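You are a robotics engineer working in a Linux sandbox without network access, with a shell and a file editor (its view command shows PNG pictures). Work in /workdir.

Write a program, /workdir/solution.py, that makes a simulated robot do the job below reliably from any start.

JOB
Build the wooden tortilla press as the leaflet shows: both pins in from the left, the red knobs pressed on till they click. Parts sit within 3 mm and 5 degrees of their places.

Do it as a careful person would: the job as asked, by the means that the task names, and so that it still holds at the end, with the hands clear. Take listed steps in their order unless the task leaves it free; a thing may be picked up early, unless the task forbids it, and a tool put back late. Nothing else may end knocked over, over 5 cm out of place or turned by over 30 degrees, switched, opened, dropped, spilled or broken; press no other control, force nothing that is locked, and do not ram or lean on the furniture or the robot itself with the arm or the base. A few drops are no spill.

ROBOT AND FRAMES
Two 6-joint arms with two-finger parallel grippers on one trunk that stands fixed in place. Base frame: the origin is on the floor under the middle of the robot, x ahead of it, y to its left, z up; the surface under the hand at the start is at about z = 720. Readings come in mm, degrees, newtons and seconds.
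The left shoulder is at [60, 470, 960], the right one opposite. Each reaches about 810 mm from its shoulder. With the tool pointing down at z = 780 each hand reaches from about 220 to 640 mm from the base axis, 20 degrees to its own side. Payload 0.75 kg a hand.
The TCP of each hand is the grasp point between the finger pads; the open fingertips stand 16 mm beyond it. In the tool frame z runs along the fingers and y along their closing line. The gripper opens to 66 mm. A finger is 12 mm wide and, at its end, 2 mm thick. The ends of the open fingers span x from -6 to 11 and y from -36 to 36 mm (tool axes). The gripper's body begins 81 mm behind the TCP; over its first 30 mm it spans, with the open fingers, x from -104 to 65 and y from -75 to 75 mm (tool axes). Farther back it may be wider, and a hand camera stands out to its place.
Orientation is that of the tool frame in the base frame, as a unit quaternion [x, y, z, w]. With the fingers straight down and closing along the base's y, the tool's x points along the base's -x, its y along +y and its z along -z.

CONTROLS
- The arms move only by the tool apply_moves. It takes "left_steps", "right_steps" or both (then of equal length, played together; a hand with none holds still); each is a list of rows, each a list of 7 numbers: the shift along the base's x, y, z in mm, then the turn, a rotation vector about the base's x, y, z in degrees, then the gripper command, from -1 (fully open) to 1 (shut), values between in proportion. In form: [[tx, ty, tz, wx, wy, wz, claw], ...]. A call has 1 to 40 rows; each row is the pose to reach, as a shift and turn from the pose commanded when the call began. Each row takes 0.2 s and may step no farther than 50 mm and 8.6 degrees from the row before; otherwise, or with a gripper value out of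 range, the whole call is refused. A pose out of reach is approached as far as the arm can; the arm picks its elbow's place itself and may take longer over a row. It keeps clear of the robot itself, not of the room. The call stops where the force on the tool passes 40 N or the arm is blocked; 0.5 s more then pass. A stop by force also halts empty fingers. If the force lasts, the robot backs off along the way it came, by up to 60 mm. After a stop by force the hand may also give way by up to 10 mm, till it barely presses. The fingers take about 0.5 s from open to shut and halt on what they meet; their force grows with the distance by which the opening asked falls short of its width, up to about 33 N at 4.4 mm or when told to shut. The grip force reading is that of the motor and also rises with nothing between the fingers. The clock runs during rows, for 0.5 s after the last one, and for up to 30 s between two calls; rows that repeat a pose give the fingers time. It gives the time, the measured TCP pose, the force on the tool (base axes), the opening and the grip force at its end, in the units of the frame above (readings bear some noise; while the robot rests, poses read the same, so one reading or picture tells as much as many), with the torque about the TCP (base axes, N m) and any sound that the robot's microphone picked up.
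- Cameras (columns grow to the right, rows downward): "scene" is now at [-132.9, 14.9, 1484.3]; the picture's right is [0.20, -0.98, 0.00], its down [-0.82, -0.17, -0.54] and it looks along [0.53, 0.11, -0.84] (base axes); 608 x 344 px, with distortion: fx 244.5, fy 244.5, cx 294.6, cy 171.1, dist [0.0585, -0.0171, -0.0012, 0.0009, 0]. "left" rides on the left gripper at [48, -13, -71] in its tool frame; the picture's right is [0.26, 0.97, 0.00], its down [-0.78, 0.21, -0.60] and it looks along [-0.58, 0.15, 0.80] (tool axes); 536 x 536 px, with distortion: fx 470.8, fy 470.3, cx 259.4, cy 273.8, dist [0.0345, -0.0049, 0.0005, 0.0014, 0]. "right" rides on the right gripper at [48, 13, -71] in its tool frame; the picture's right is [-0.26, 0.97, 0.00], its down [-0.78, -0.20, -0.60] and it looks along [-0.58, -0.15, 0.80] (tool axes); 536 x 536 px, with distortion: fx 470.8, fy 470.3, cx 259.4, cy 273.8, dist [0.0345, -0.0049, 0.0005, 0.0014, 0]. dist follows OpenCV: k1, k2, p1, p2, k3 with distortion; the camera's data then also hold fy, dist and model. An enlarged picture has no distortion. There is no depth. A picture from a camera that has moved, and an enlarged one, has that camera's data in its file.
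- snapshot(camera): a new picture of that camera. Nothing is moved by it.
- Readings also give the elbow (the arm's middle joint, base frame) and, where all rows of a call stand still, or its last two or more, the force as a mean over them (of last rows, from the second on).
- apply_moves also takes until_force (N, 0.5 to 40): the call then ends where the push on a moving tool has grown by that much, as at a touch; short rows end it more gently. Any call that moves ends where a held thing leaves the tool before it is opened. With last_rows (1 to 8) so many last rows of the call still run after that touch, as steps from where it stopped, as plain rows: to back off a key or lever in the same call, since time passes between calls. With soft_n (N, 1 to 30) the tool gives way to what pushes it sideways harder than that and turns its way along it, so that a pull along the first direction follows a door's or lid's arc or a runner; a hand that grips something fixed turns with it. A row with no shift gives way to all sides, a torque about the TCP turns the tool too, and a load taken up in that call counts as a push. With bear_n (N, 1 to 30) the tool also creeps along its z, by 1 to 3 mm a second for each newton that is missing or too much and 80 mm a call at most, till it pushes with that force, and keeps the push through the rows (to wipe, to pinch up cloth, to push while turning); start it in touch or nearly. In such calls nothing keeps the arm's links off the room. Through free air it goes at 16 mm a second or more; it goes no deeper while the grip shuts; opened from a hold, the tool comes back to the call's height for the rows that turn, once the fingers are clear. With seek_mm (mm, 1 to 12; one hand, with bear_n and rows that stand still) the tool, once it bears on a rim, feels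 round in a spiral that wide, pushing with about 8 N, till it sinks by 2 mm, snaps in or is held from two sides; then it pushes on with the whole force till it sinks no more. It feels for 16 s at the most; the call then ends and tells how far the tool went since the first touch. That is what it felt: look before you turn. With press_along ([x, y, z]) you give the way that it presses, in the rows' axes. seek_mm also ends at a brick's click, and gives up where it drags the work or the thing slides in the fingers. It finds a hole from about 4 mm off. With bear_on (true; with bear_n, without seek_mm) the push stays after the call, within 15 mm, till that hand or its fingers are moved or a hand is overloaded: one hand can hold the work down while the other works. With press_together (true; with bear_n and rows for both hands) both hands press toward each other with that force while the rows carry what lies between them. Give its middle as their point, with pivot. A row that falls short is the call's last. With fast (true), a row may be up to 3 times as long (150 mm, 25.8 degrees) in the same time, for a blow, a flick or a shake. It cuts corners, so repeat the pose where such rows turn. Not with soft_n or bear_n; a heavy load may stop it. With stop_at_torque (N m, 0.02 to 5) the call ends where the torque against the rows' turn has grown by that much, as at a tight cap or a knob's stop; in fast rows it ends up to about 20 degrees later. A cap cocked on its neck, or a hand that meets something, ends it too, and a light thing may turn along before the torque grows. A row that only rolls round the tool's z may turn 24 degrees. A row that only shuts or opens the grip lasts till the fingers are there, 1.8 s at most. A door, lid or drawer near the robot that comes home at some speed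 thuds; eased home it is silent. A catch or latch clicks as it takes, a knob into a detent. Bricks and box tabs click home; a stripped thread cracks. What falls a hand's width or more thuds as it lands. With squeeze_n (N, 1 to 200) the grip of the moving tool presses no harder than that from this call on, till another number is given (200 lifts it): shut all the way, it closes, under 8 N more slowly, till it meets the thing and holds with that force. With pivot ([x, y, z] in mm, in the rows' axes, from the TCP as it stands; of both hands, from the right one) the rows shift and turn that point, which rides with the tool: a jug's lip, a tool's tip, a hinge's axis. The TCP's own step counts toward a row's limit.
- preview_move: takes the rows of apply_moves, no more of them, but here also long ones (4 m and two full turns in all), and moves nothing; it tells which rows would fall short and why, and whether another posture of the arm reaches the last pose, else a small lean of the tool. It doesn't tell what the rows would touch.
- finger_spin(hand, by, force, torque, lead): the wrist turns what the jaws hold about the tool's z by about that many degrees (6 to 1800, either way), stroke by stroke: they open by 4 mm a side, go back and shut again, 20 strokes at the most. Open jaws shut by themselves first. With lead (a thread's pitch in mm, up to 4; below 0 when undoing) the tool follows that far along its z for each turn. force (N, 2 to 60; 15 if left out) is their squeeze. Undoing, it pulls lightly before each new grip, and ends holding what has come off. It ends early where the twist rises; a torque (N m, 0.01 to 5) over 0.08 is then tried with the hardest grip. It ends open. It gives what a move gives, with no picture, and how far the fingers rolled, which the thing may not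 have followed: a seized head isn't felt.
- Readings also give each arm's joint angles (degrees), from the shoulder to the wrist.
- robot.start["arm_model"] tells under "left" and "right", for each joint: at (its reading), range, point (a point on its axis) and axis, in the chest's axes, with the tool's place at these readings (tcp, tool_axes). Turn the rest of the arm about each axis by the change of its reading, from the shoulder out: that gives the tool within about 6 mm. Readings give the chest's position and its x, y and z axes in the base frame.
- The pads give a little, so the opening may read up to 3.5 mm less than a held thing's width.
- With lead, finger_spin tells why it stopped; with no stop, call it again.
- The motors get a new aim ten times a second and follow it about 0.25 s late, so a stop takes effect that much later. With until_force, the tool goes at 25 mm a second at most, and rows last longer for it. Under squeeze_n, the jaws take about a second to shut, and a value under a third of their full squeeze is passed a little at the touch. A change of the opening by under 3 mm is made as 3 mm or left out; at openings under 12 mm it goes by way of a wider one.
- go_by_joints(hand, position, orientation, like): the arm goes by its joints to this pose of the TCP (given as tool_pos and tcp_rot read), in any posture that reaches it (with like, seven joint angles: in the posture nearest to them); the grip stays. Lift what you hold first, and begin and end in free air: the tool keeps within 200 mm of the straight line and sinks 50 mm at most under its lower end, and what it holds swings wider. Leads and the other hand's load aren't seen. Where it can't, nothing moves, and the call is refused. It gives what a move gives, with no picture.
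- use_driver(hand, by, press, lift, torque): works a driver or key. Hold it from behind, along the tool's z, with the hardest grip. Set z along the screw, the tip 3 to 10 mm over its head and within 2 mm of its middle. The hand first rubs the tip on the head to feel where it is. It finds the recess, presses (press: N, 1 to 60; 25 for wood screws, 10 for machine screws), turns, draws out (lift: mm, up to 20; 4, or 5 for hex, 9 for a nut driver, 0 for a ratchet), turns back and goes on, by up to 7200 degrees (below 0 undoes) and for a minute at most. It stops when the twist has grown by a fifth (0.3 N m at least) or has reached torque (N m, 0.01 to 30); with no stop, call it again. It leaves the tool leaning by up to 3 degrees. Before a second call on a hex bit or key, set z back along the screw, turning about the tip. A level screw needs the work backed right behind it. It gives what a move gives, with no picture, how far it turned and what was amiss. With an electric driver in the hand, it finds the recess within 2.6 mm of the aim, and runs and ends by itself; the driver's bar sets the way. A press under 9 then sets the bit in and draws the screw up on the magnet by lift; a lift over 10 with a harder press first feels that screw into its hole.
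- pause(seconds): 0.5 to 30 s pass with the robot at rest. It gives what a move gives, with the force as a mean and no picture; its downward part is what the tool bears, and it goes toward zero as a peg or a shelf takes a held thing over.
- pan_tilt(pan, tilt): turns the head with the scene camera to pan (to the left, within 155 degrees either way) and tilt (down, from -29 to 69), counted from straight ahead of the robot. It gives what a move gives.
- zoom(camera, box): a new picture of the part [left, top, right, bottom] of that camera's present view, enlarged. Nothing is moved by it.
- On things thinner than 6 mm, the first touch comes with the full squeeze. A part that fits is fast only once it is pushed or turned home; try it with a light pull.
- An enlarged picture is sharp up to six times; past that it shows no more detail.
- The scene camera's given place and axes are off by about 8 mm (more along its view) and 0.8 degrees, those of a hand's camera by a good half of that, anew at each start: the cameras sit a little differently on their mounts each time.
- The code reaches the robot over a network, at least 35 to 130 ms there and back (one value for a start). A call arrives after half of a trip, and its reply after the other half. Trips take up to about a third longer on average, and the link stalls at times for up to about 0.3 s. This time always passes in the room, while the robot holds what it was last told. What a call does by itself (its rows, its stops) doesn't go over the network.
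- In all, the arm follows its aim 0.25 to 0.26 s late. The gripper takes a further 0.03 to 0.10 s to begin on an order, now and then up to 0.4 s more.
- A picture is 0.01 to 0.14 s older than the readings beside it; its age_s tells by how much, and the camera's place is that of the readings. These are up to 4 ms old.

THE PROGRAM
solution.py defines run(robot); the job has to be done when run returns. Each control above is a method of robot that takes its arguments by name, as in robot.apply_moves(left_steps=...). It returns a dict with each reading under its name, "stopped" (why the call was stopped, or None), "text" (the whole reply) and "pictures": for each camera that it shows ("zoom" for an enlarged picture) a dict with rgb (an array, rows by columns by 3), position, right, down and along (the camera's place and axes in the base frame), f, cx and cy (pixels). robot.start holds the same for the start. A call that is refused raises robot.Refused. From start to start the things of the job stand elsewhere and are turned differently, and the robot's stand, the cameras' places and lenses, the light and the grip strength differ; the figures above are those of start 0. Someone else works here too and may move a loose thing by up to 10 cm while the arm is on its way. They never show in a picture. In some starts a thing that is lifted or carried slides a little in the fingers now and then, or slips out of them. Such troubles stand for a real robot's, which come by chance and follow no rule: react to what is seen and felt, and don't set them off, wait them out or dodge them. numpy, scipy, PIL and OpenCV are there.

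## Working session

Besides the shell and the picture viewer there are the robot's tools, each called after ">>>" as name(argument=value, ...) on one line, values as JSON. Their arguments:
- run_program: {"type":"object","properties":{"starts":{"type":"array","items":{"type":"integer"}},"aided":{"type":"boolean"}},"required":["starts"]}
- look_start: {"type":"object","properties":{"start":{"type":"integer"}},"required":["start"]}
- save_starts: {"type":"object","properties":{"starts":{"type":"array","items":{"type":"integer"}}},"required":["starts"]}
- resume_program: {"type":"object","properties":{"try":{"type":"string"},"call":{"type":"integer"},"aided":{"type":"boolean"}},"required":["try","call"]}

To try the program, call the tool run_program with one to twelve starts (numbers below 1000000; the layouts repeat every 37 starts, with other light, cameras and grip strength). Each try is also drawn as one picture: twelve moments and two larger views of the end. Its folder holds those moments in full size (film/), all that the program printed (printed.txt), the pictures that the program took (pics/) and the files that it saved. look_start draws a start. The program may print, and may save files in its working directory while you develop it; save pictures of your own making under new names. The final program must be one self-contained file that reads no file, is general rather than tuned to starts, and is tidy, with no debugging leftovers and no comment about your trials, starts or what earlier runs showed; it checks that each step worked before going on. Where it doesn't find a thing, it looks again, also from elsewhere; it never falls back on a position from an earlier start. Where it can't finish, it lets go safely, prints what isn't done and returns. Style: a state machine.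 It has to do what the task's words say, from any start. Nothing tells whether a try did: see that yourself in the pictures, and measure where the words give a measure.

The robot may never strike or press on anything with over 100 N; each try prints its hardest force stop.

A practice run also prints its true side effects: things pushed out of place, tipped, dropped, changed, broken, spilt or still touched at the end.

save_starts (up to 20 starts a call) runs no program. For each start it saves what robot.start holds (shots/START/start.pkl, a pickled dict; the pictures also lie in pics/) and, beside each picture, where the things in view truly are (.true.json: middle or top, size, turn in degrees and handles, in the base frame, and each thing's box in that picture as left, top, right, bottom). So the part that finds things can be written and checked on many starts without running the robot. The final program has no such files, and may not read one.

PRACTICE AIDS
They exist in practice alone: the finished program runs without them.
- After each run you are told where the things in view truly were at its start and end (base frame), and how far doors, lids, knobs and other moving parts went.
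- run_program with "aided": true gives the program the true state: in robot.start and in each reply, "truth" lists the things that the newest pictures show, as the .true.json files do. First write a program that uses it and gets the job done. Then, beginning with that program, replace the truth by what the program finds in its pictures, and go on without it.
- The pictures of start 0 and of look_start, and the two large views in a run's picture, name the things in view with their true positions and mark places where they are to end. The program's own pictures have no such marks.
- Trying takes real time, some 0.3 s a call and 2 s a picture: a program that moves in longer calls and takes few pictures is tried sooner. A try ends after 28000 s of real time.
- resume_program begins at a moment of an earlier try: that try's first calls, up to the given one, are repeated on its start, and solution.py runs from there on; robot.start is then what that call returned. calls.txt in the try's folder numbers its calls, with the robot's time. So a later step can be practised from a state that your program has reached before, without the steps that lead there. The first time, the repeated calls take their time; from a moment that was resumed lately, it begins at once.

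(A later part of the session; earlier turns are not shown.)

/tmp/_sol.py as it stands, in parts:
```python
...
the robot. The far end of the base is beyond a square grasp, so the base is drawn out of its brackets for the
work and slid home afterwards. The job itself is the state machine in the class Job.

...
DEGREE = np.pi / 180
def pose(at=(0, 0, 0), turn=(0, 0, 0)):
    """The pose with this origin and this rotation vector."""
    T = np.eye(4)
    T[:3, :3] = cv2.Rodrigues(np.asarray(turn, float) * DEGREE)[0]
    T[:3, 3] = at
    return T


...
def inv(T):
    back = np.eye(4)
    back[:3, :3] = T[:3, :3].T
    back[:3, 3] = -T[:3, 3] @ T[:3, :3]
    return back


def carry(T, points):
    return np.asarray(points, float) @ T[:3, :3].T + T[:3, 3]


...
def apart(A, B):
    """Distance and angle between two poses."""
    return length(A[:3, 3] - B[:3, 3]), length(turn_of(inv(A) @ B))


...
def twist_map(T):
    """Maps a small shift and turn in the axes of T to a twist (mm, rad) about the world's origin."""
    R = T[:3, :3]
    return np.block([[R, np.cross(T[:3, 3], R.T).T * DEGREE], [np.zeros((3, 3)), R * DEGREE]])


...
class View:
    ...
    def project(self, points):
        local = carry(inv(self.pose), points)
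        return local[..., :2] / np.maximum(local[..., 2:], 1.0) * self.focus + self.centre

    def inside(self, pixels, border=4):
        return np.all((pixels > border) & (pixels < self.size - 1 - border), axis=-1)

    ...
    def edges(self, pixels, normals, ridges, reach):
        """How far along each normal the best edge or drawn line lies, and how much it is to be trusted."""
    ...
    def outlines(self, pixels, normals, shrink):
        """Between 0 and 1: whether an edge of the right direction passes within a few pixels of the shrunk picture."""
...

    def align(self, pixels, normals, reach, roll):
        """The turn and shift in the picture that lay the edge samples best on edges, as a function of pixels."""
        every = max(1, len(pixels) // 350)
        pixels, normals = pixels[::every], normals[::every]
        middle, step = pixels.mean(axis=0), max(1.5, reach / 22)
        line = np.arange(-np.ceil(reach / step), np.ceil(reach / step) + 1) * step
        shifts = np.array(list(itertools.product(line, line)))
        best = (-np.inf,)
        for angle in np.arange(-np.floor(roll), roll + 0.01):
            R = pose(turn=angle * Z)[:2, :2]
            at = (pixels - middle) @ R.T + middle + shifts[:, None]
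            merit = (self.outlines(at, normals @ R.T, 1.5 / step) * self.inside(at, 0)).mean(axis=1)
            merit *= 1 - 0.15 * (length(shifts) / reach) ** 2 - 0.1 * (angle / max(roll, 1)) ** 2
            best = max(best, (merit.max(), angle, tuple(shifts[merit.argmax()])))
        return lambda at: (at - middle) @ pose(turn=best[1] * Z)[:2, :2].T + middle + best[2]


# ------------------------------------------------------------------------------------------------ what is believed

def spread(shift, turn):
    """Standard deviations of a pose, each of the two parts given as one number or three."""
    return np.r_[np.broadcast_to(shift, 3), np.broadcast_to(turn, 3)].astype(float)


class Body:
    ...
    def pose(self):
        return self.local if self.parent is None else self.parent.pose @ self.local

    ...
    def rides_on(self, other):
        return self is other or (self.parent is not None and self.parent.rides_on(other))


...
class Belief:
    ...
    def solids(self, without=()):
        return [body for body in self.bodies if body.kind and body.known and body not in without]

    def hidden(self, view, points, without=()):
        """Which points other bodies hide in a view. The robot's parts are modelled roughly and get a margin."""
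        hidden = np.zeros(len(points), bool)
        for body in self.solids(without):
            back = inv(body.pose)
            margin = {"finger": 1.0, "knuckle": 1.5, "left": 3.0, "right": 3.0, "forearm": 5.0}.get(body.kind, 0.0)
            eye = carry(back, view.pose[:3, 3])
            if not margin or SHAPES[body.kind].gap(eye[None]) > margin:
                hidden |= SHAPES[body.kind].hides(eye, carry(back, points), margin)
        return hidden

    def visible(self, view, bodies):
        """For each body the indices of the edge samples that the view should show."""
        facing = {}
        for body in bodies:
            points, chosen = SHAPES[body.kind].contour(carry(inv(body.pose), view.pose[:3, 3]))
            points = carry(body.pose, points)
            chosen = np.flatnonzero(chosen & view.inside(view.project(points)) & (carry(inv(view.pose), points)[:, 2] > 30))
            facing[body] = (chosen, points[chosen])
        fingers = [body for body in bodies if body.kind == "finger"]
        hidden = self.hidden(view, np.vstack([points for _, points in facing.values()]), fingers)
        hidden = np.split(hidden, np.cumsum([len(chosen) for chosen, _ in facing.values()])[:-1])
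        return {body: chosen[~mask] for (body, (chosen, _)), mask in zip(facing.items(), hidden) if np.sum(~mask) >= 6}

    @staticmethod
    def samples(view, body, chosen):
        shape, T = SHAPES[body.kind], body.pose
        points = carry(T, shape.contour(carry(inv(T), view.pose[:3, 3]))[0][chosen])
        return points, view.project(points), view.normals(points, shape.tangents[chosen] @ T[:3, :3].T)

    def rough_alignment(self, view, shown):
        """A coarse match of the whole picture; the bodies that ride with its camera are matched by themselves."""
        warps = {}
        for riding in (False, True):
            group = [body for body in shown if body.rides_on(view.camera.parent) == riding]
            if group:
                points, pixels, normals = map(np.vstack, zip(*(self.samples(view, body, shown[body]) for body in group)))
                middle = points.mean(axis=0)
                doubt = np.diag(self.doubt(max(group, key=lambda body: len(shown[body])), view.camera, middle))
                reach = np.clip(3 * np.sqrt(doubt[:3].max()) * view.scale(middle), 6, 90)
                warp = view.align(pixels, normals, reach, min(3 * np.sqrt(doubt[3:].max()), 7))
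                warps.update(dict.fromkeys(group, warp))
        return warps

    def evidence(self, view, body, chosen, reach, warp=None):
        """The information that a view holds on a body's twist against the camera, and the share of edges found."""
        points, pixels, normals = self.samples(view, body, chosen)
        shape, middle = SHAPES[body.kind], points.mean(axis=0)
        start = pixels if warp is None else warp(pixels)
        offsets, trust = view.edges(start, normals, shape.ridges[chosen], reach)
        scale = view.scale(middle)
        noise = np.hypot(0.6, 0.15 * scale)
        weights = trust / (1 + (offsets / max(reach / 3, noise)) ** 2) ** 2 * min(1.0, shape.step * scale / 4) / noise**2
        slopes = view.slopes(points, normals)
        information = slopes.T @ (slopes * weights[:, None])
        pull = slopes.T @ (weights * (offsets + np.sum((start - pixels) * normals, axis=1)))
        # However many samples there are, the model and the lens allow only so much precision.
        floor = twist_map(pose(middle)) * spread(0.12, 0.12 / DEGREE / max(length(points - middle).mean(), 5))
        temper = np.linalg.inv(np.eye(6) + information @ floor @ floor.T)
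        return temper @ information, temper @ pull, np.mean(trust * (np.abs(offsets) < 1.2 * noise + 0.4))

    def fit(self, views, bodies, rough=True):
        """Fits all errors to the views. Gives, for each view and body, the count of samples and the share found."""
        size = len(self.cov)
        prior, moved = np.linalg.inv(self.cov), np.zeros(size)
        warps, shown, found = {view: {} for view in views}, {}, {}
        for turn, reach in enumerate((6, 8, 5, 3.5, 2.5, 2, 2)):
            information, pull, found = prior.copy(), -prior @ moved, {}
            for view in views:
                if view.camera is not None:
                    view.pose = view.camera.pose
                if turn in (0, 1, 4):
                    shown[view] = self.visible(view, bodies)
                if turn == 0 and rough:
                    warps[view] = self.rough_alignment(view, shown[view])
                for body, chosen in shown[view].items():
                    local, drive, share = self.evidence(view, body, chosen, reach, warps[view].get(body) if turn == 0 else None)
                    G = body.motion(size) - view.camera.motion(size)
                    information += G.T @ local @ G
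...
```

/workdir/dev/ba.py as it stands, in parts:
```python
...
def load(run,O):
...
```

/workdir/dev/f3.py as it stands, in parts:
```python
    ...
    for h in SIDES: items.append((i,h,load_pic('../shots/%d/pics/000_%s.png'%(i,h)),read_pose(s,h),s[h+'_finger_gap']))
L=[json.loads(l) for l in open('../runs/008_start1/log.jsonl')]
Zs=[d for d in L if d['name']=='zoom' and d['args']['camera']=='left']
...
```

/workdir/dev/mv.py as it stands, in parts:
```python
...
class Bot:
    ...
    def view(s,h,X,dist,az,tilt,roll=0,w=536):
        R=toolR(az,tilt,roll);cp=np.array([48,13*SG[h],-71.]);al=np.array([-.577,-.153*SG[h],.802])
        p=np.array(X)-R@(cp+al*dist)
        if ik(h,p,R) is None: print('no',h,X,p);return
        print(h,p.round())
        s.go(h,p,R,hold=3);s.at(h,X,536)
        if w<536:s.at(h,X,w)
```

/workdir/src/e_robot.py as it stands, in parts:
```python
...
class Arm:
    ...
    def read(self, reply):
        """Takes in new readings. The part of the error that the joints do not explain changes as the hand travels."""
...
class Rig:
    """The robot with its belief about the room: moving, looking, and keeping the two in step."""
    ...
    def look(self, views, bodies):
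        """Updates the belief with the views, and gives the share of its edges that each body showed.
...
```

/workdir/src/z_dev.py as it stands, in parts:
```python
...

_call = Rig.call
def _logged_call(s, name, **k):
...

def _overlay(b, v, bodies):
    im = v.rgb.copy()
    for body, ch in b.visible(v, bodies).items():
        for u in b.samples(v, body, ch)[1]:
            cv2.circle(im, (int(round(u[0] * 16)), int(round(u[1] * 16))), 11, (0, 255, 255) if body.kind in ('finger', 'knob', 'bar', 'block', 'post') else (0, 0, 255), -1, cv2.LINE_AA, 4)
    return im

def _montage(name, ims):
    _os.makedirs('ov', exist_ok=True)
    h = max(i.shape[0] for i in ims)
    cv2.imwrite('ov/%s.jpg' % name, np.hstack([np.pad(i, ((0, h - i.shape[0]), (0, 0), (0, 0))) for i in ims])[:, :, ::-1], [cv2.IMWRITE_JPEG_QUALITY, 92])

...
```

View /workdir/m.png

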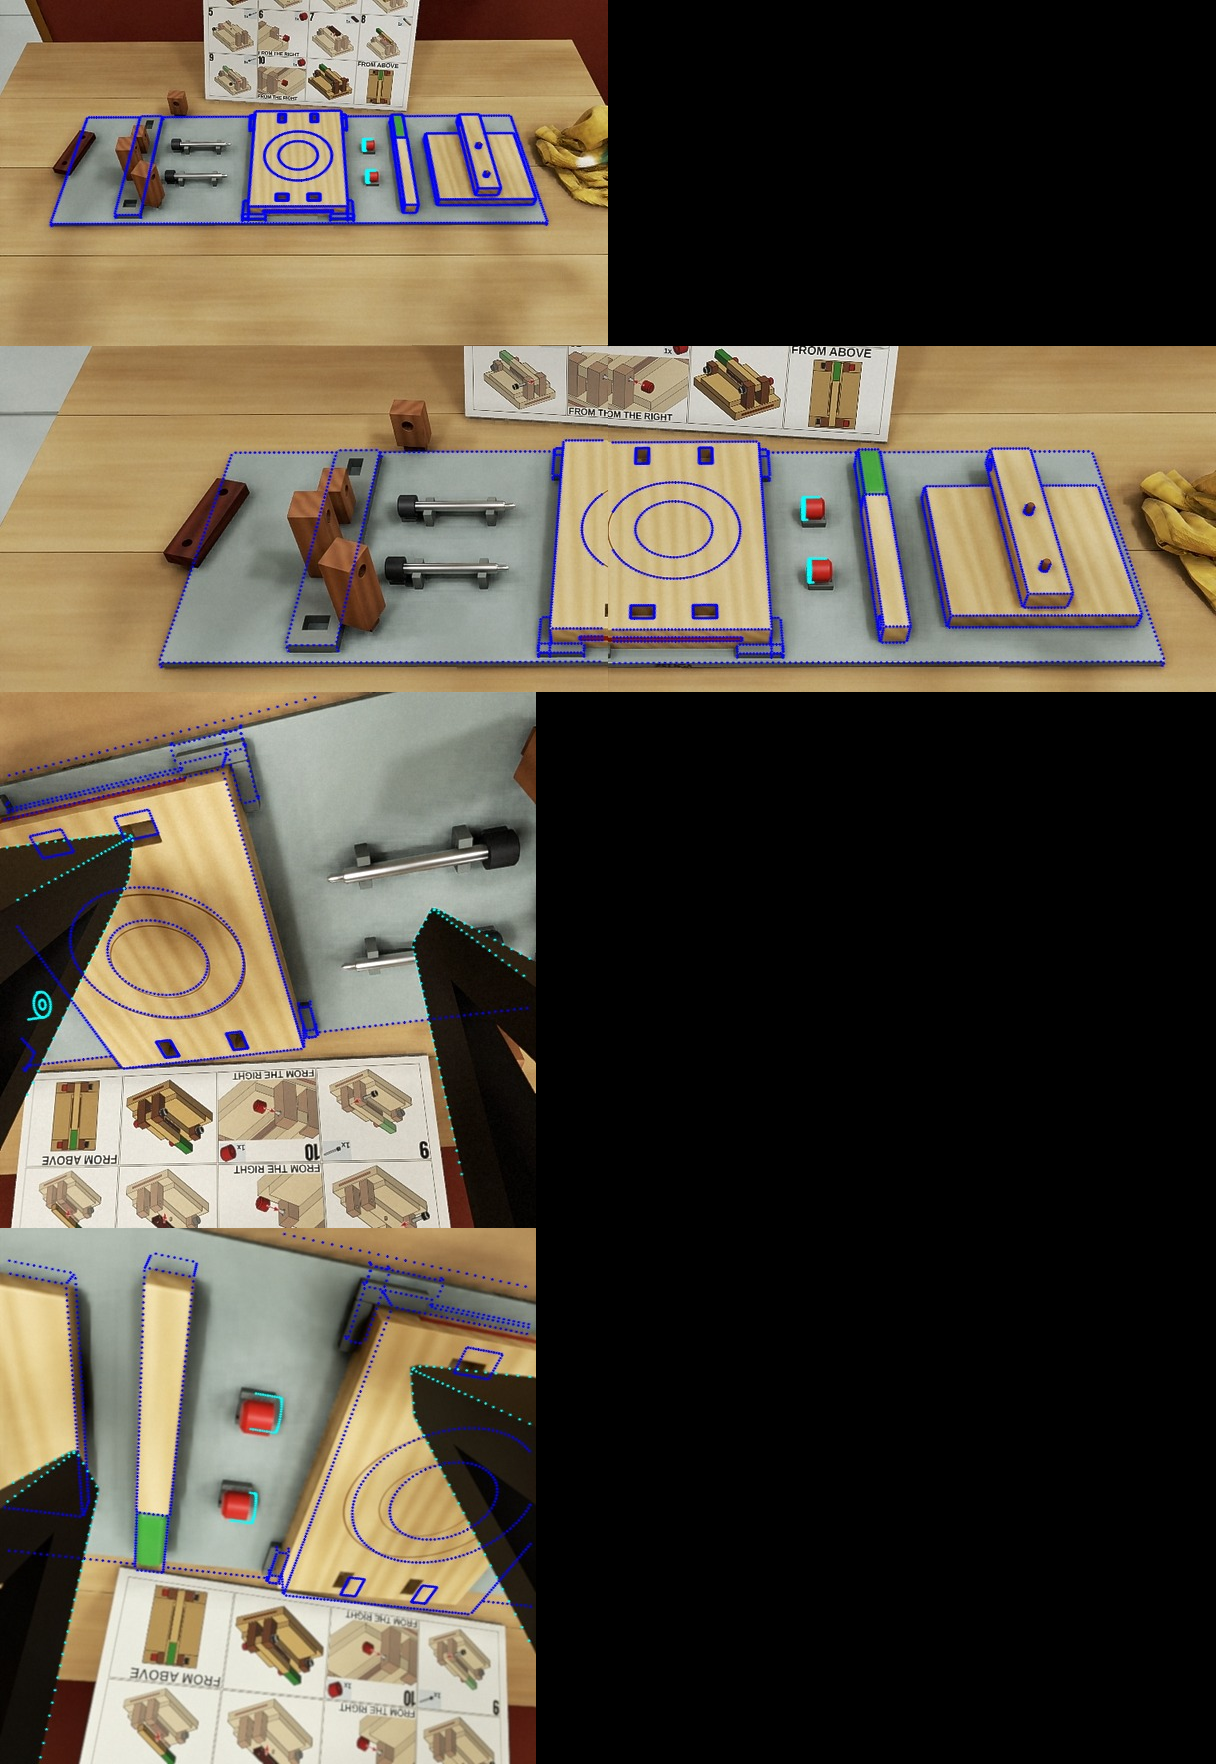

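```bash
cd /workdir/src && python3 - <<'E'
s=open('c_vision.py').read()
a=s.index("    def align(self");b=s.index("# ------------------------------------------------------------------------------------------------ what is believed")
s=s[:a]+'''    def align(self, points, normals, doubt):
        """The small rigid motion, within the covariance `doubt` about their middle, that lays the samples best on edges."""
        middle, every = points.mean(axis=0), max(1, len(points) // 220)
        points, normals = points[::every], normals[::every]
        slopes = self.slopes(points, normals) @ twist_map(pose(middle))
        metric, prior, random = slopes.T @ slopes / len(points), np.linalg.inv(doubt), np.random.default_rng(0)
        count = int(np.clip(40 * np.sqrt(np.linalg.det(np.eye(6) + doubt @ metric / 4)), 200, 12000))
        guesses = np.vstack([np.zeros(6), random.multivariate_normal(np.zeros(6), 1.7 * doubt, count)])
        for shrink, scatter in ((0.35 if count > 3000 else 0.5, 3.5), (0.5, 2.0), (0.7, 1.2), (1.0, 0.7), (1.0, 0.7)):
            merit = -0.002 * np.sum(guesses @ prior * guesses, axis=1)
            for part in np.array_split(np.arange(len(guesses)), len(guesses) // 1000 + 1):
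                pixels = self.project(points + guesses[part, None, :3] + np.cross(guesses[part, None, 3:] * DEGREE, points - middle))
                merit[part] += np.mean(self.inside(pixels, 0) * (self.outlines(pixels, normals, shrink) - 0.15), axis=1)
            best = guesses[np.argsort(-merit)[:max(6, len(guesses) // 60)]]
            near = np.linalg.inv(prior + metric / scatter**2 * 3)
            guesses = np.vstack([best, best.repeat(40, axis=0) + random.multivariate_normal(np.zeros(6), (near + near.T) / 2, 40 * len(best))])
        return pose(middle + best[0, :3], best[0, 3:]) @ pose(-middle)


'''+s[b:]
a=s.index("        fingers = [body for body in bodies");b=s.index("    @staticmethod\n    def samples")
s=s[:a]+'''        hidden = self.hidden(view, np.vstack([points for _, points in facing.values()]))
        hidden = dict(zip(facing, np.split(hidden, np.cumsum([len(chosen) for chosen, _ in facing.values()])[:-1])))
        shown = {body: chosen if body.kind == "finger" else chosen[~hidden[body]] for body, (chosen, _) in facing.items()}
        return {body: chosen for body, chosen in shown.items() if len(chosen) >= 6}

'''+s[b:]
a=s.index("    def rough_alignment");b=s.index("    def evidence")
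s=s[:a]+'''    def rough_alignment(self, view, shown):
        """A coarse match of the whole picture; what rides in either hand is matched by itself."""
        groups, motions = {}, {}
        for body in shown:
            holder = [other for other in self.bodies if isinstance(other, Linkage) and body.rides_on(other)]
            if body.kind != "finger":
                groups.setdefault(tuple(holder), []).append(body)
        for group in groups.values():
            points, _, normals = map(np.vstack, zip(*(self.samples(view, body, shown[body]) for body in group)))
            doubt = self.doubt(max(group, key=lambda body: len(shown[body])), view.camera, points.mean(axis=0))
            motions.update(dict.fromkeys(group, view.align(points, normals, doubt + np.diag(spread(0.6, 0.2) ** 2))))
        return motions

'''+s[b:]
s=s.replace("def evidence(self, view, body, chosen, reach, warp=None):","def evidence(self, view, body, chosen, reach, motion=None):")
s=s.replace("start = pixels if warp is None else warp(pixels)","start = pixels if motion is None else view.project(carry(motion, points))")
s=s.replace("warps","motions").replace("enumerate((6, 8, 5, 3.5, 2.5, 2, 2))","enumerate((4, 5, 4, 3, 2.5, 2, 2))")
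s=s.replace("def hidden(self, view, points, without=()):","def hidden(self, view, points):").replace("        for body in self.solids(without):\n            back","        for body in self.solids():\n            back")
s=s.replace("                if view.camera is not None:\n                    view.pose","                view.pose")
open('c_vision.py','w').write(s)
E
cd ../dev; cat > sol.py <<'E'
"loads the sections of the solution as one module"
import glob,sys,json,cv2,pickle,os,time
_src=''.join(open(f).read() for f in sorted(glob.glob('/workdir/src/[a-y]_*.py')))
if 'class Job' not in _src: _src+='\nclass Job: pass\n'
_dev=open('/workdir/src/z_dev.py').read();_src+=_dev[:_dev.index('_call = Rig.call')]+_dev[_dev.index('def _overlay'):_dev.index('def _montage')]
open('/tmp/_sol.py','w').write(_src)
exec(compile(_src,'/tmp/_sol.py','exec'),globals())
np.set_printoptions(precision=2,suppress=True,linewidth=170)
overlay=_overlay
def load_pic(f):
    j=json.load(open(f[:-4]+'.json'));im=cv2.imread(f)[:,:,::-1].copy()
    if 'dist' in j: im=cv2.undistort(im,np.array([[j['f'],0,j['cx']],[0,j.get('fy',j['f']),j['cy']],[0,0,1]]),np.array(j['dist'],float),None,np.array([[j['f'],0,j['cx']],[0,j['f'],j['cy']],[0,0,1]]))
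    j['rgb']=im;return j
def save(f,ims,cols=None):
    if not isinstance(ims,list): ims=[ims]
    cols=cols or len(ims);h=max(i.shape[0] for i in ims);w=max(i.shape[1] for i in ims)
    M=np.zeros((h*((len(ims)+cols-1)//cols),w*cols,3),np.uint8)
    for k,i in enumerate(ims): M[k//cols*h:k//cols*h+i.shape[0],k%cols*w:k%cols*w+i.shape[1]]=i
    cv2.imwrite(f,M[:,:,::-1])
def dots(im,uv,c=(0,0,255)):
    for u in uv: cv2.circle(im,(int(round(u[0]*16)),int(round(u[1]*16))),12,c,-1,cv2.LINE_AA,4)
def rundir(n): return glob.glob('/workdir/runs/%03d_*'%int(n))[0]
def state(n,tag): return pickle.load(open(sorted(glob.glob(rundir(n)+'/st/*%s.pkl'%tag))[0],'rb'))
def log(n): return [json.loads(l) for l in open(rundir(n)+'/log.jsonl')]
E
cat > relook.py <<'E'
from sol import *
ims=[]
for tag in sys.argv[2:]:
    job,views,bodies,a,k,truth=state(sys.argv[1],'_%03d'%int(tag));t=time.time();before=[arm.pose for arm in job.rig.arms]
    r=job.rig.look(views,bodies,*a,**k);print(tag,' '.join('%s %.2f'%(b.kind,x) for b,x in r.items()),[np.round(apart(T,arm.pose),1) for T,arm in zip(before,job.rig.arms)],'%.1f s'%(time.time()-t))
    ims+=[overlay(job.rig.belief,v,[b for b in bodies if b.known]) for v in views]
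save('/workdir/m.png',ims,min(3,len(ims)))
E
python3 relook.py 9 1 3 4
```

```text
Traceback (most recent call last):
  File "/workdir/dev/relook.py", line 4, in <module>
    job,views,bodies,a,k,truth=state(sys.argv[1],'_%03d'%int(tag));t=time.time();before=[arm.pose for arm in job.rig.arms]
                               ~~~~~^^^^^^^^^^^^^^^^^^^^^^^^^^^^^^
  File "/workdir/dev/sol.py", line 23, in state
    def state(n,tag): return pickle.load(open(sorted(glob.glob(rundir(n)+'/st/*%s.pkl'%tag))[0],'rb'))
                             ~~~~~~~~~~~^^^^^^^^^^^^^^^^^^^^^^^^^^^^^^^^^^^^^^^^^^^^^^^^^^^^^^^^^^^^^^
AttributeError: Can't get attribute 'Job' on <module 'sol' from '/workdir/dev/sol.py'>
```

View /workdir/m.png

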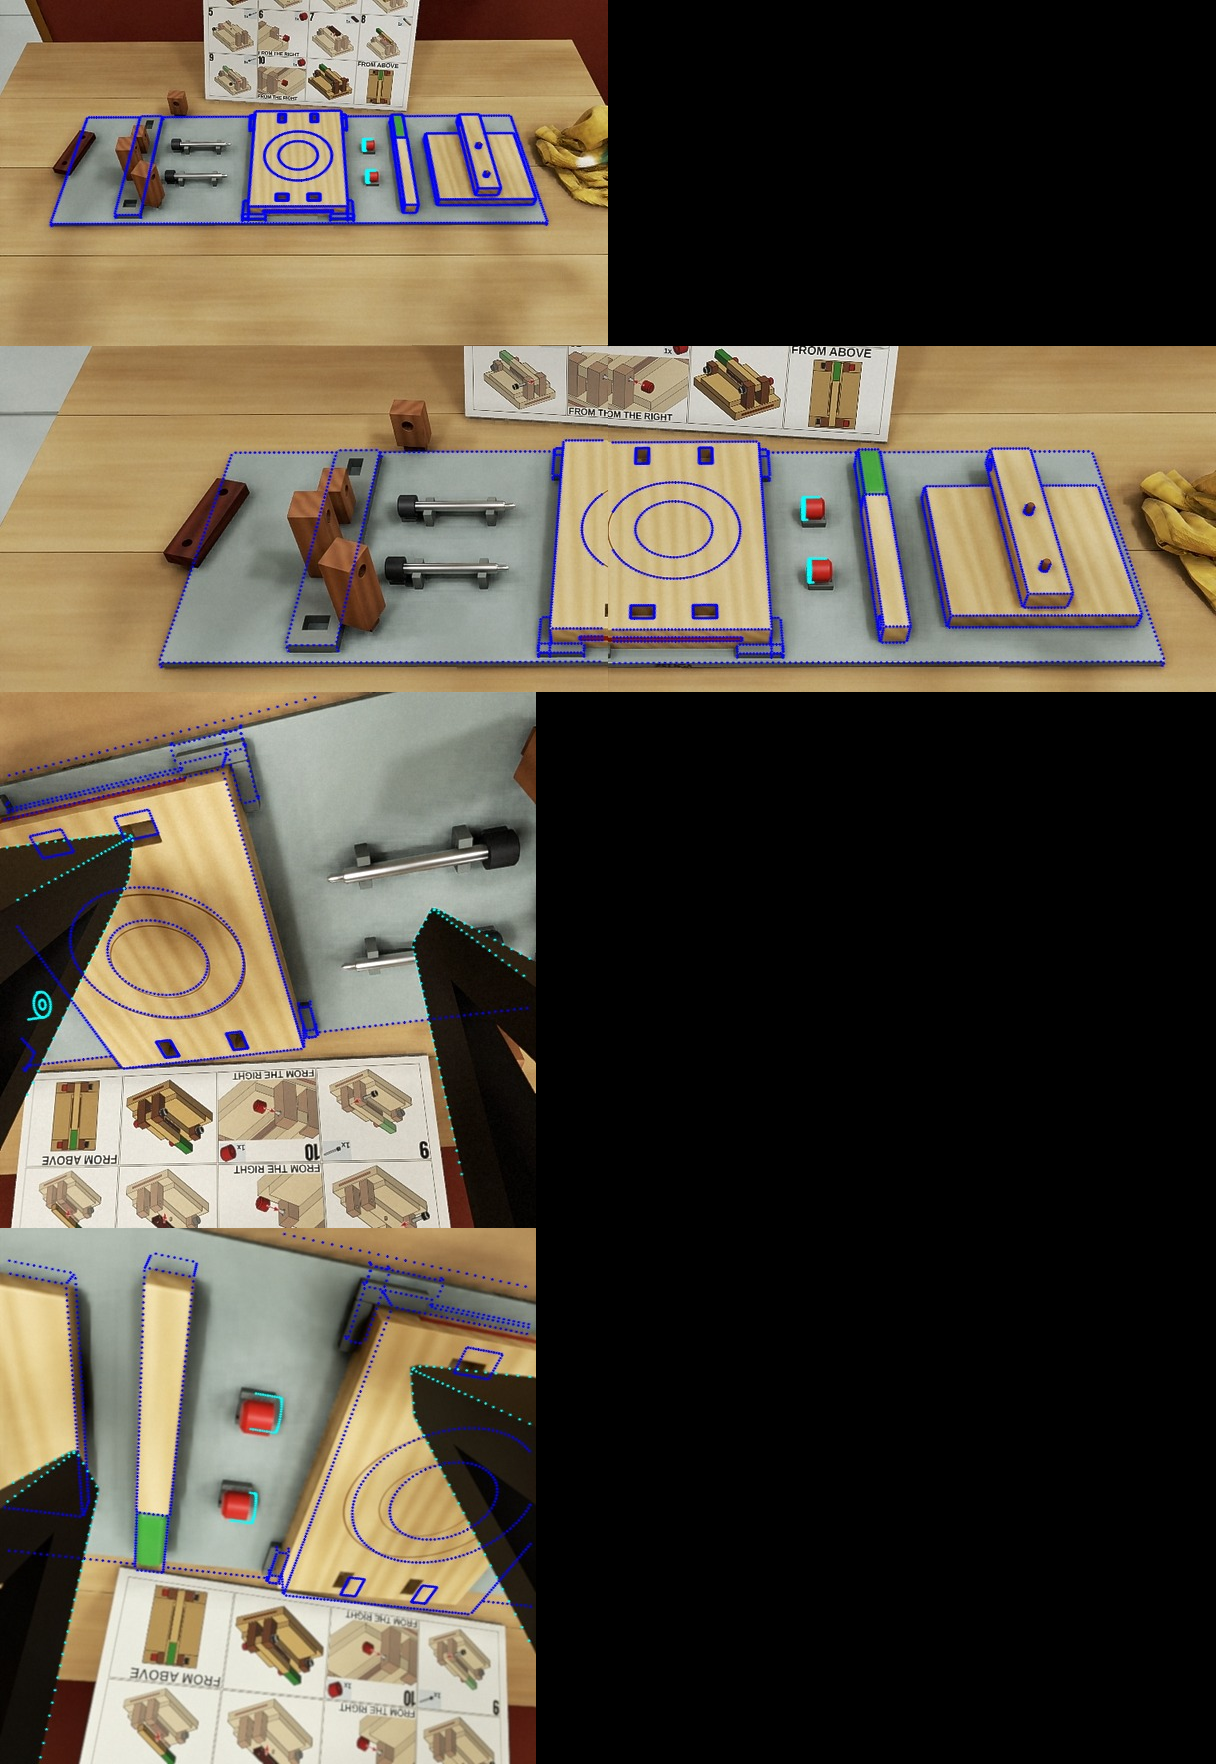

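```bash
cd /workdir; ls; ls src dev; wc -l src/*.py; cat src/a_geometry.py
```

```text
R.pkl
R2.pkl
R3.pkl
__pycache__
dev
m.png
m0.png
m1.png
m2.png
m3.png
mont.py
pics
runs
shots
solution.py
src
start0
t1.py
t2.py
t3.py
tab.py
dev:
ba.py
build.sh
e1.py
e2.py
e3.py
e4.py
f1.py
f2.pkl
f2.py
f3.pkl
f3.py
kin.py
meas.py
mv.py
off.py
relook.py
s12.py
s13.py
shape.py
sol.py
x1.py

src:
a_geometry.py
b_shapes.py
c_vision.py
d_search.py
e_robot.py
z_dev.py
  139 src/a_geometry.py
  219 src/b_shapes.py
  328 src/c_vision.py
   78 src/d_search.py
  331 src/e_robot.py
   64 src/z_dev.py
 1159 total
"""Builds the wooden tortilla press.

Every part has an edge model that is fitted to the pictures of the head and hand cameras. One Kalman filter
holds the poses of the parts together with the errors of the arms and cameras, so each picture also calibrates
the robot. The far end of the base is beyond a square grasp, so the base is drawn out of its brackets for the
work and slid home afterwards. The job itself is the state machine in the class Job.

Lengths are in mm, angles in degrees, and poses are 4 x 4 matrices.
"""
import itertools

import cv2
import numpy as np
from scipy.spatial.transform import Rotation

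# ------------------------------------------------------------------------------------------------ poses

X, Y, Z = AXES = np.eye(3)
DEGREE = np.pi / 180


def pose(at=(0, 0, 0), turn=(0, 0, 0)):
    """The pose with this origin and this rotation vector."""
    T = np.eye(4)
    T[:3, :3] = cv2.Rodrigues(np.asarray(turn, float) * DEGREE)[0]
    T[:3, 3] = at
    return T


def turned(*turns):
    """The rotation made of these rotation vectors, each in the axes that the ones before it leave."""
    T = np.eye(4)
    for turn in turns:
        T = T @ pose(turn=turn)
    return T


def inv(T):
    back = np.eye(4)
    back[:3, :3] = T[:3, :3].T
    back[:3, 3] = -T[:3, 3] @ T[:3, :3]
    return back


def carry(T, points):
    return np.asarray(points, float) @ T[:3, :3].T + T[:3, 3]


def shifted(T, by):
    moved = T.copy()
    moved[:3, 3] += by
    return moved


def turn_of(T):
    return Rotation.from_matrix(T[:3, :3]).as_rotvec() / DEGREE


def length(v):
    return np.sqrt(np.sum(np.square(v), axis=-1))


def unit(v):
    return v / (length(v)[..., None] + 1e-12)


def apart(A, B):
    """Distance and angle between two poses."""
    return length(A[:3, 3] - B[:3, 3]), length(turn_of(inv(A) @ B))


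def blend(A, B, share):
    T = A @ pose(turn=share * turn_of(inv(A) @ B))
    T[:3, 3] += share * (B[:3, 3] - A[:3, 3])
    return T


def twist_map(T):
    """Maps a small shift and turn in the axes of T to a twist (mm, rad) about the world's origin."""
    R = T[:3, :3]
    return np.block([[R, np.cross(T[:3, 3], R.T).T * DEGREE], [np.zeros((3, 3)), R * DEGREE]])


# ------------------------------------------------------------------------------------------------ arm kinematics

SIDES = {"left": 1, "right": -1}
UPPER_ARM, ELBOW_SET, FOREARM, HAND = 305.9, 78.77, 300.0, 199.7
JOINT_LOW = np.array([-175, -104, 2, -175, -105, -175])
JOINT_HIGH = np.array([175, 70, 178, 175, 126, 175])
FLANGE = pose(turn=90 * Y)


def shoulder(side):
    return np.array([60.0, 470.0 * side, 960.0])


def links(side, q):
    """The frames of the six joints, the joints' axes and the tool's pose."""
    steps = ((shoulder(side), -side * Z, q[0]), (0 * X, Y, q[1] - ELBOW_SET), (UPPER_ARM * X, Y, q[2] + ELBOW_SET - 90),
             (FOREARM * X, -side * X, q[3]), (0 * X, Y, q[4]), (0 * X, -side * X, q[5]))
    T, frames, axes = np.eye(4), [], []
    for at, axis, angle in steps:
        T = T @ pose(at, axis * angle)
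        frames.append(T)
        axes.append(T[:3, :3] @ axis)
    return np.array(frames), np.array(axes), T @ pose(HAND * X) @ FLANGE


def forward(side, q):
    return links(side, q)[2]


def wrist_reach(side, T):
    return length(T[:3, 3] - HAND * T[:3, 2] - shoulder(side))


def inverse(side, T, like=None):
    """Joint angles for a tool pose, with the wrist bent down or as in `like`; None if it is out of reach."""
    wrist = T[:3, 3] - HAND * T[:3, 2] - shoulder(side)
    span = length(wrist)
    if not 100 < span < UPPER_ARM + FOREARM - 0.01:
        return None
    heading = np.arctan2(wrist[1], wrist[0]) / DEGREE
    rise = (np.arcsin(wrist[2] / span) + np.arccos((UPPER_ARM**2 + span**2 - FOREARM**2) / (2 * UPPER_ARM * span))) / DEGREE
    bend = 180 - np.arccos((UPPER_ARM**2 + FOREARM**2 - span**2) / (2 * UPPER_ARM * FOREARM)) / DEGREE
    M = turned(heading * Z, (bend - rise) * Y)[:3, :3].T @ T[:3, :3] @ FLANGE[:3, :3].T
    roll, pitch, spin = np.array([np.arctan2(M[1, 0], -M[2, 0]), np.arccos(np.clip(M[0, 0], -1, 1)),
                                  np.arctan2(M[0, 1], M[0, 2])]) / DEGREE
    q = np.array([-side * heading, ELBOW_SET - rise, 90 - ELBOW_SET + bend, -side * roll, pitch, -side * spin])
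    if like is None:
        return q
    postures = [q, q * [1, 1, 1, 1, -1, 1] + [0, 0, 0, 180, 0, 180]]
    return min((like + (p - like + 180) % 360 - 180 for p in postures), key=lambda p: np.abs(p - like).sum())


def pointing(heading, lean, roll=0):
    """The tool's rotation with the fingers leaning from straight down toward a heading."""
    return turned(heading * Z, (180 - lean) * Y, roll * Z)
```

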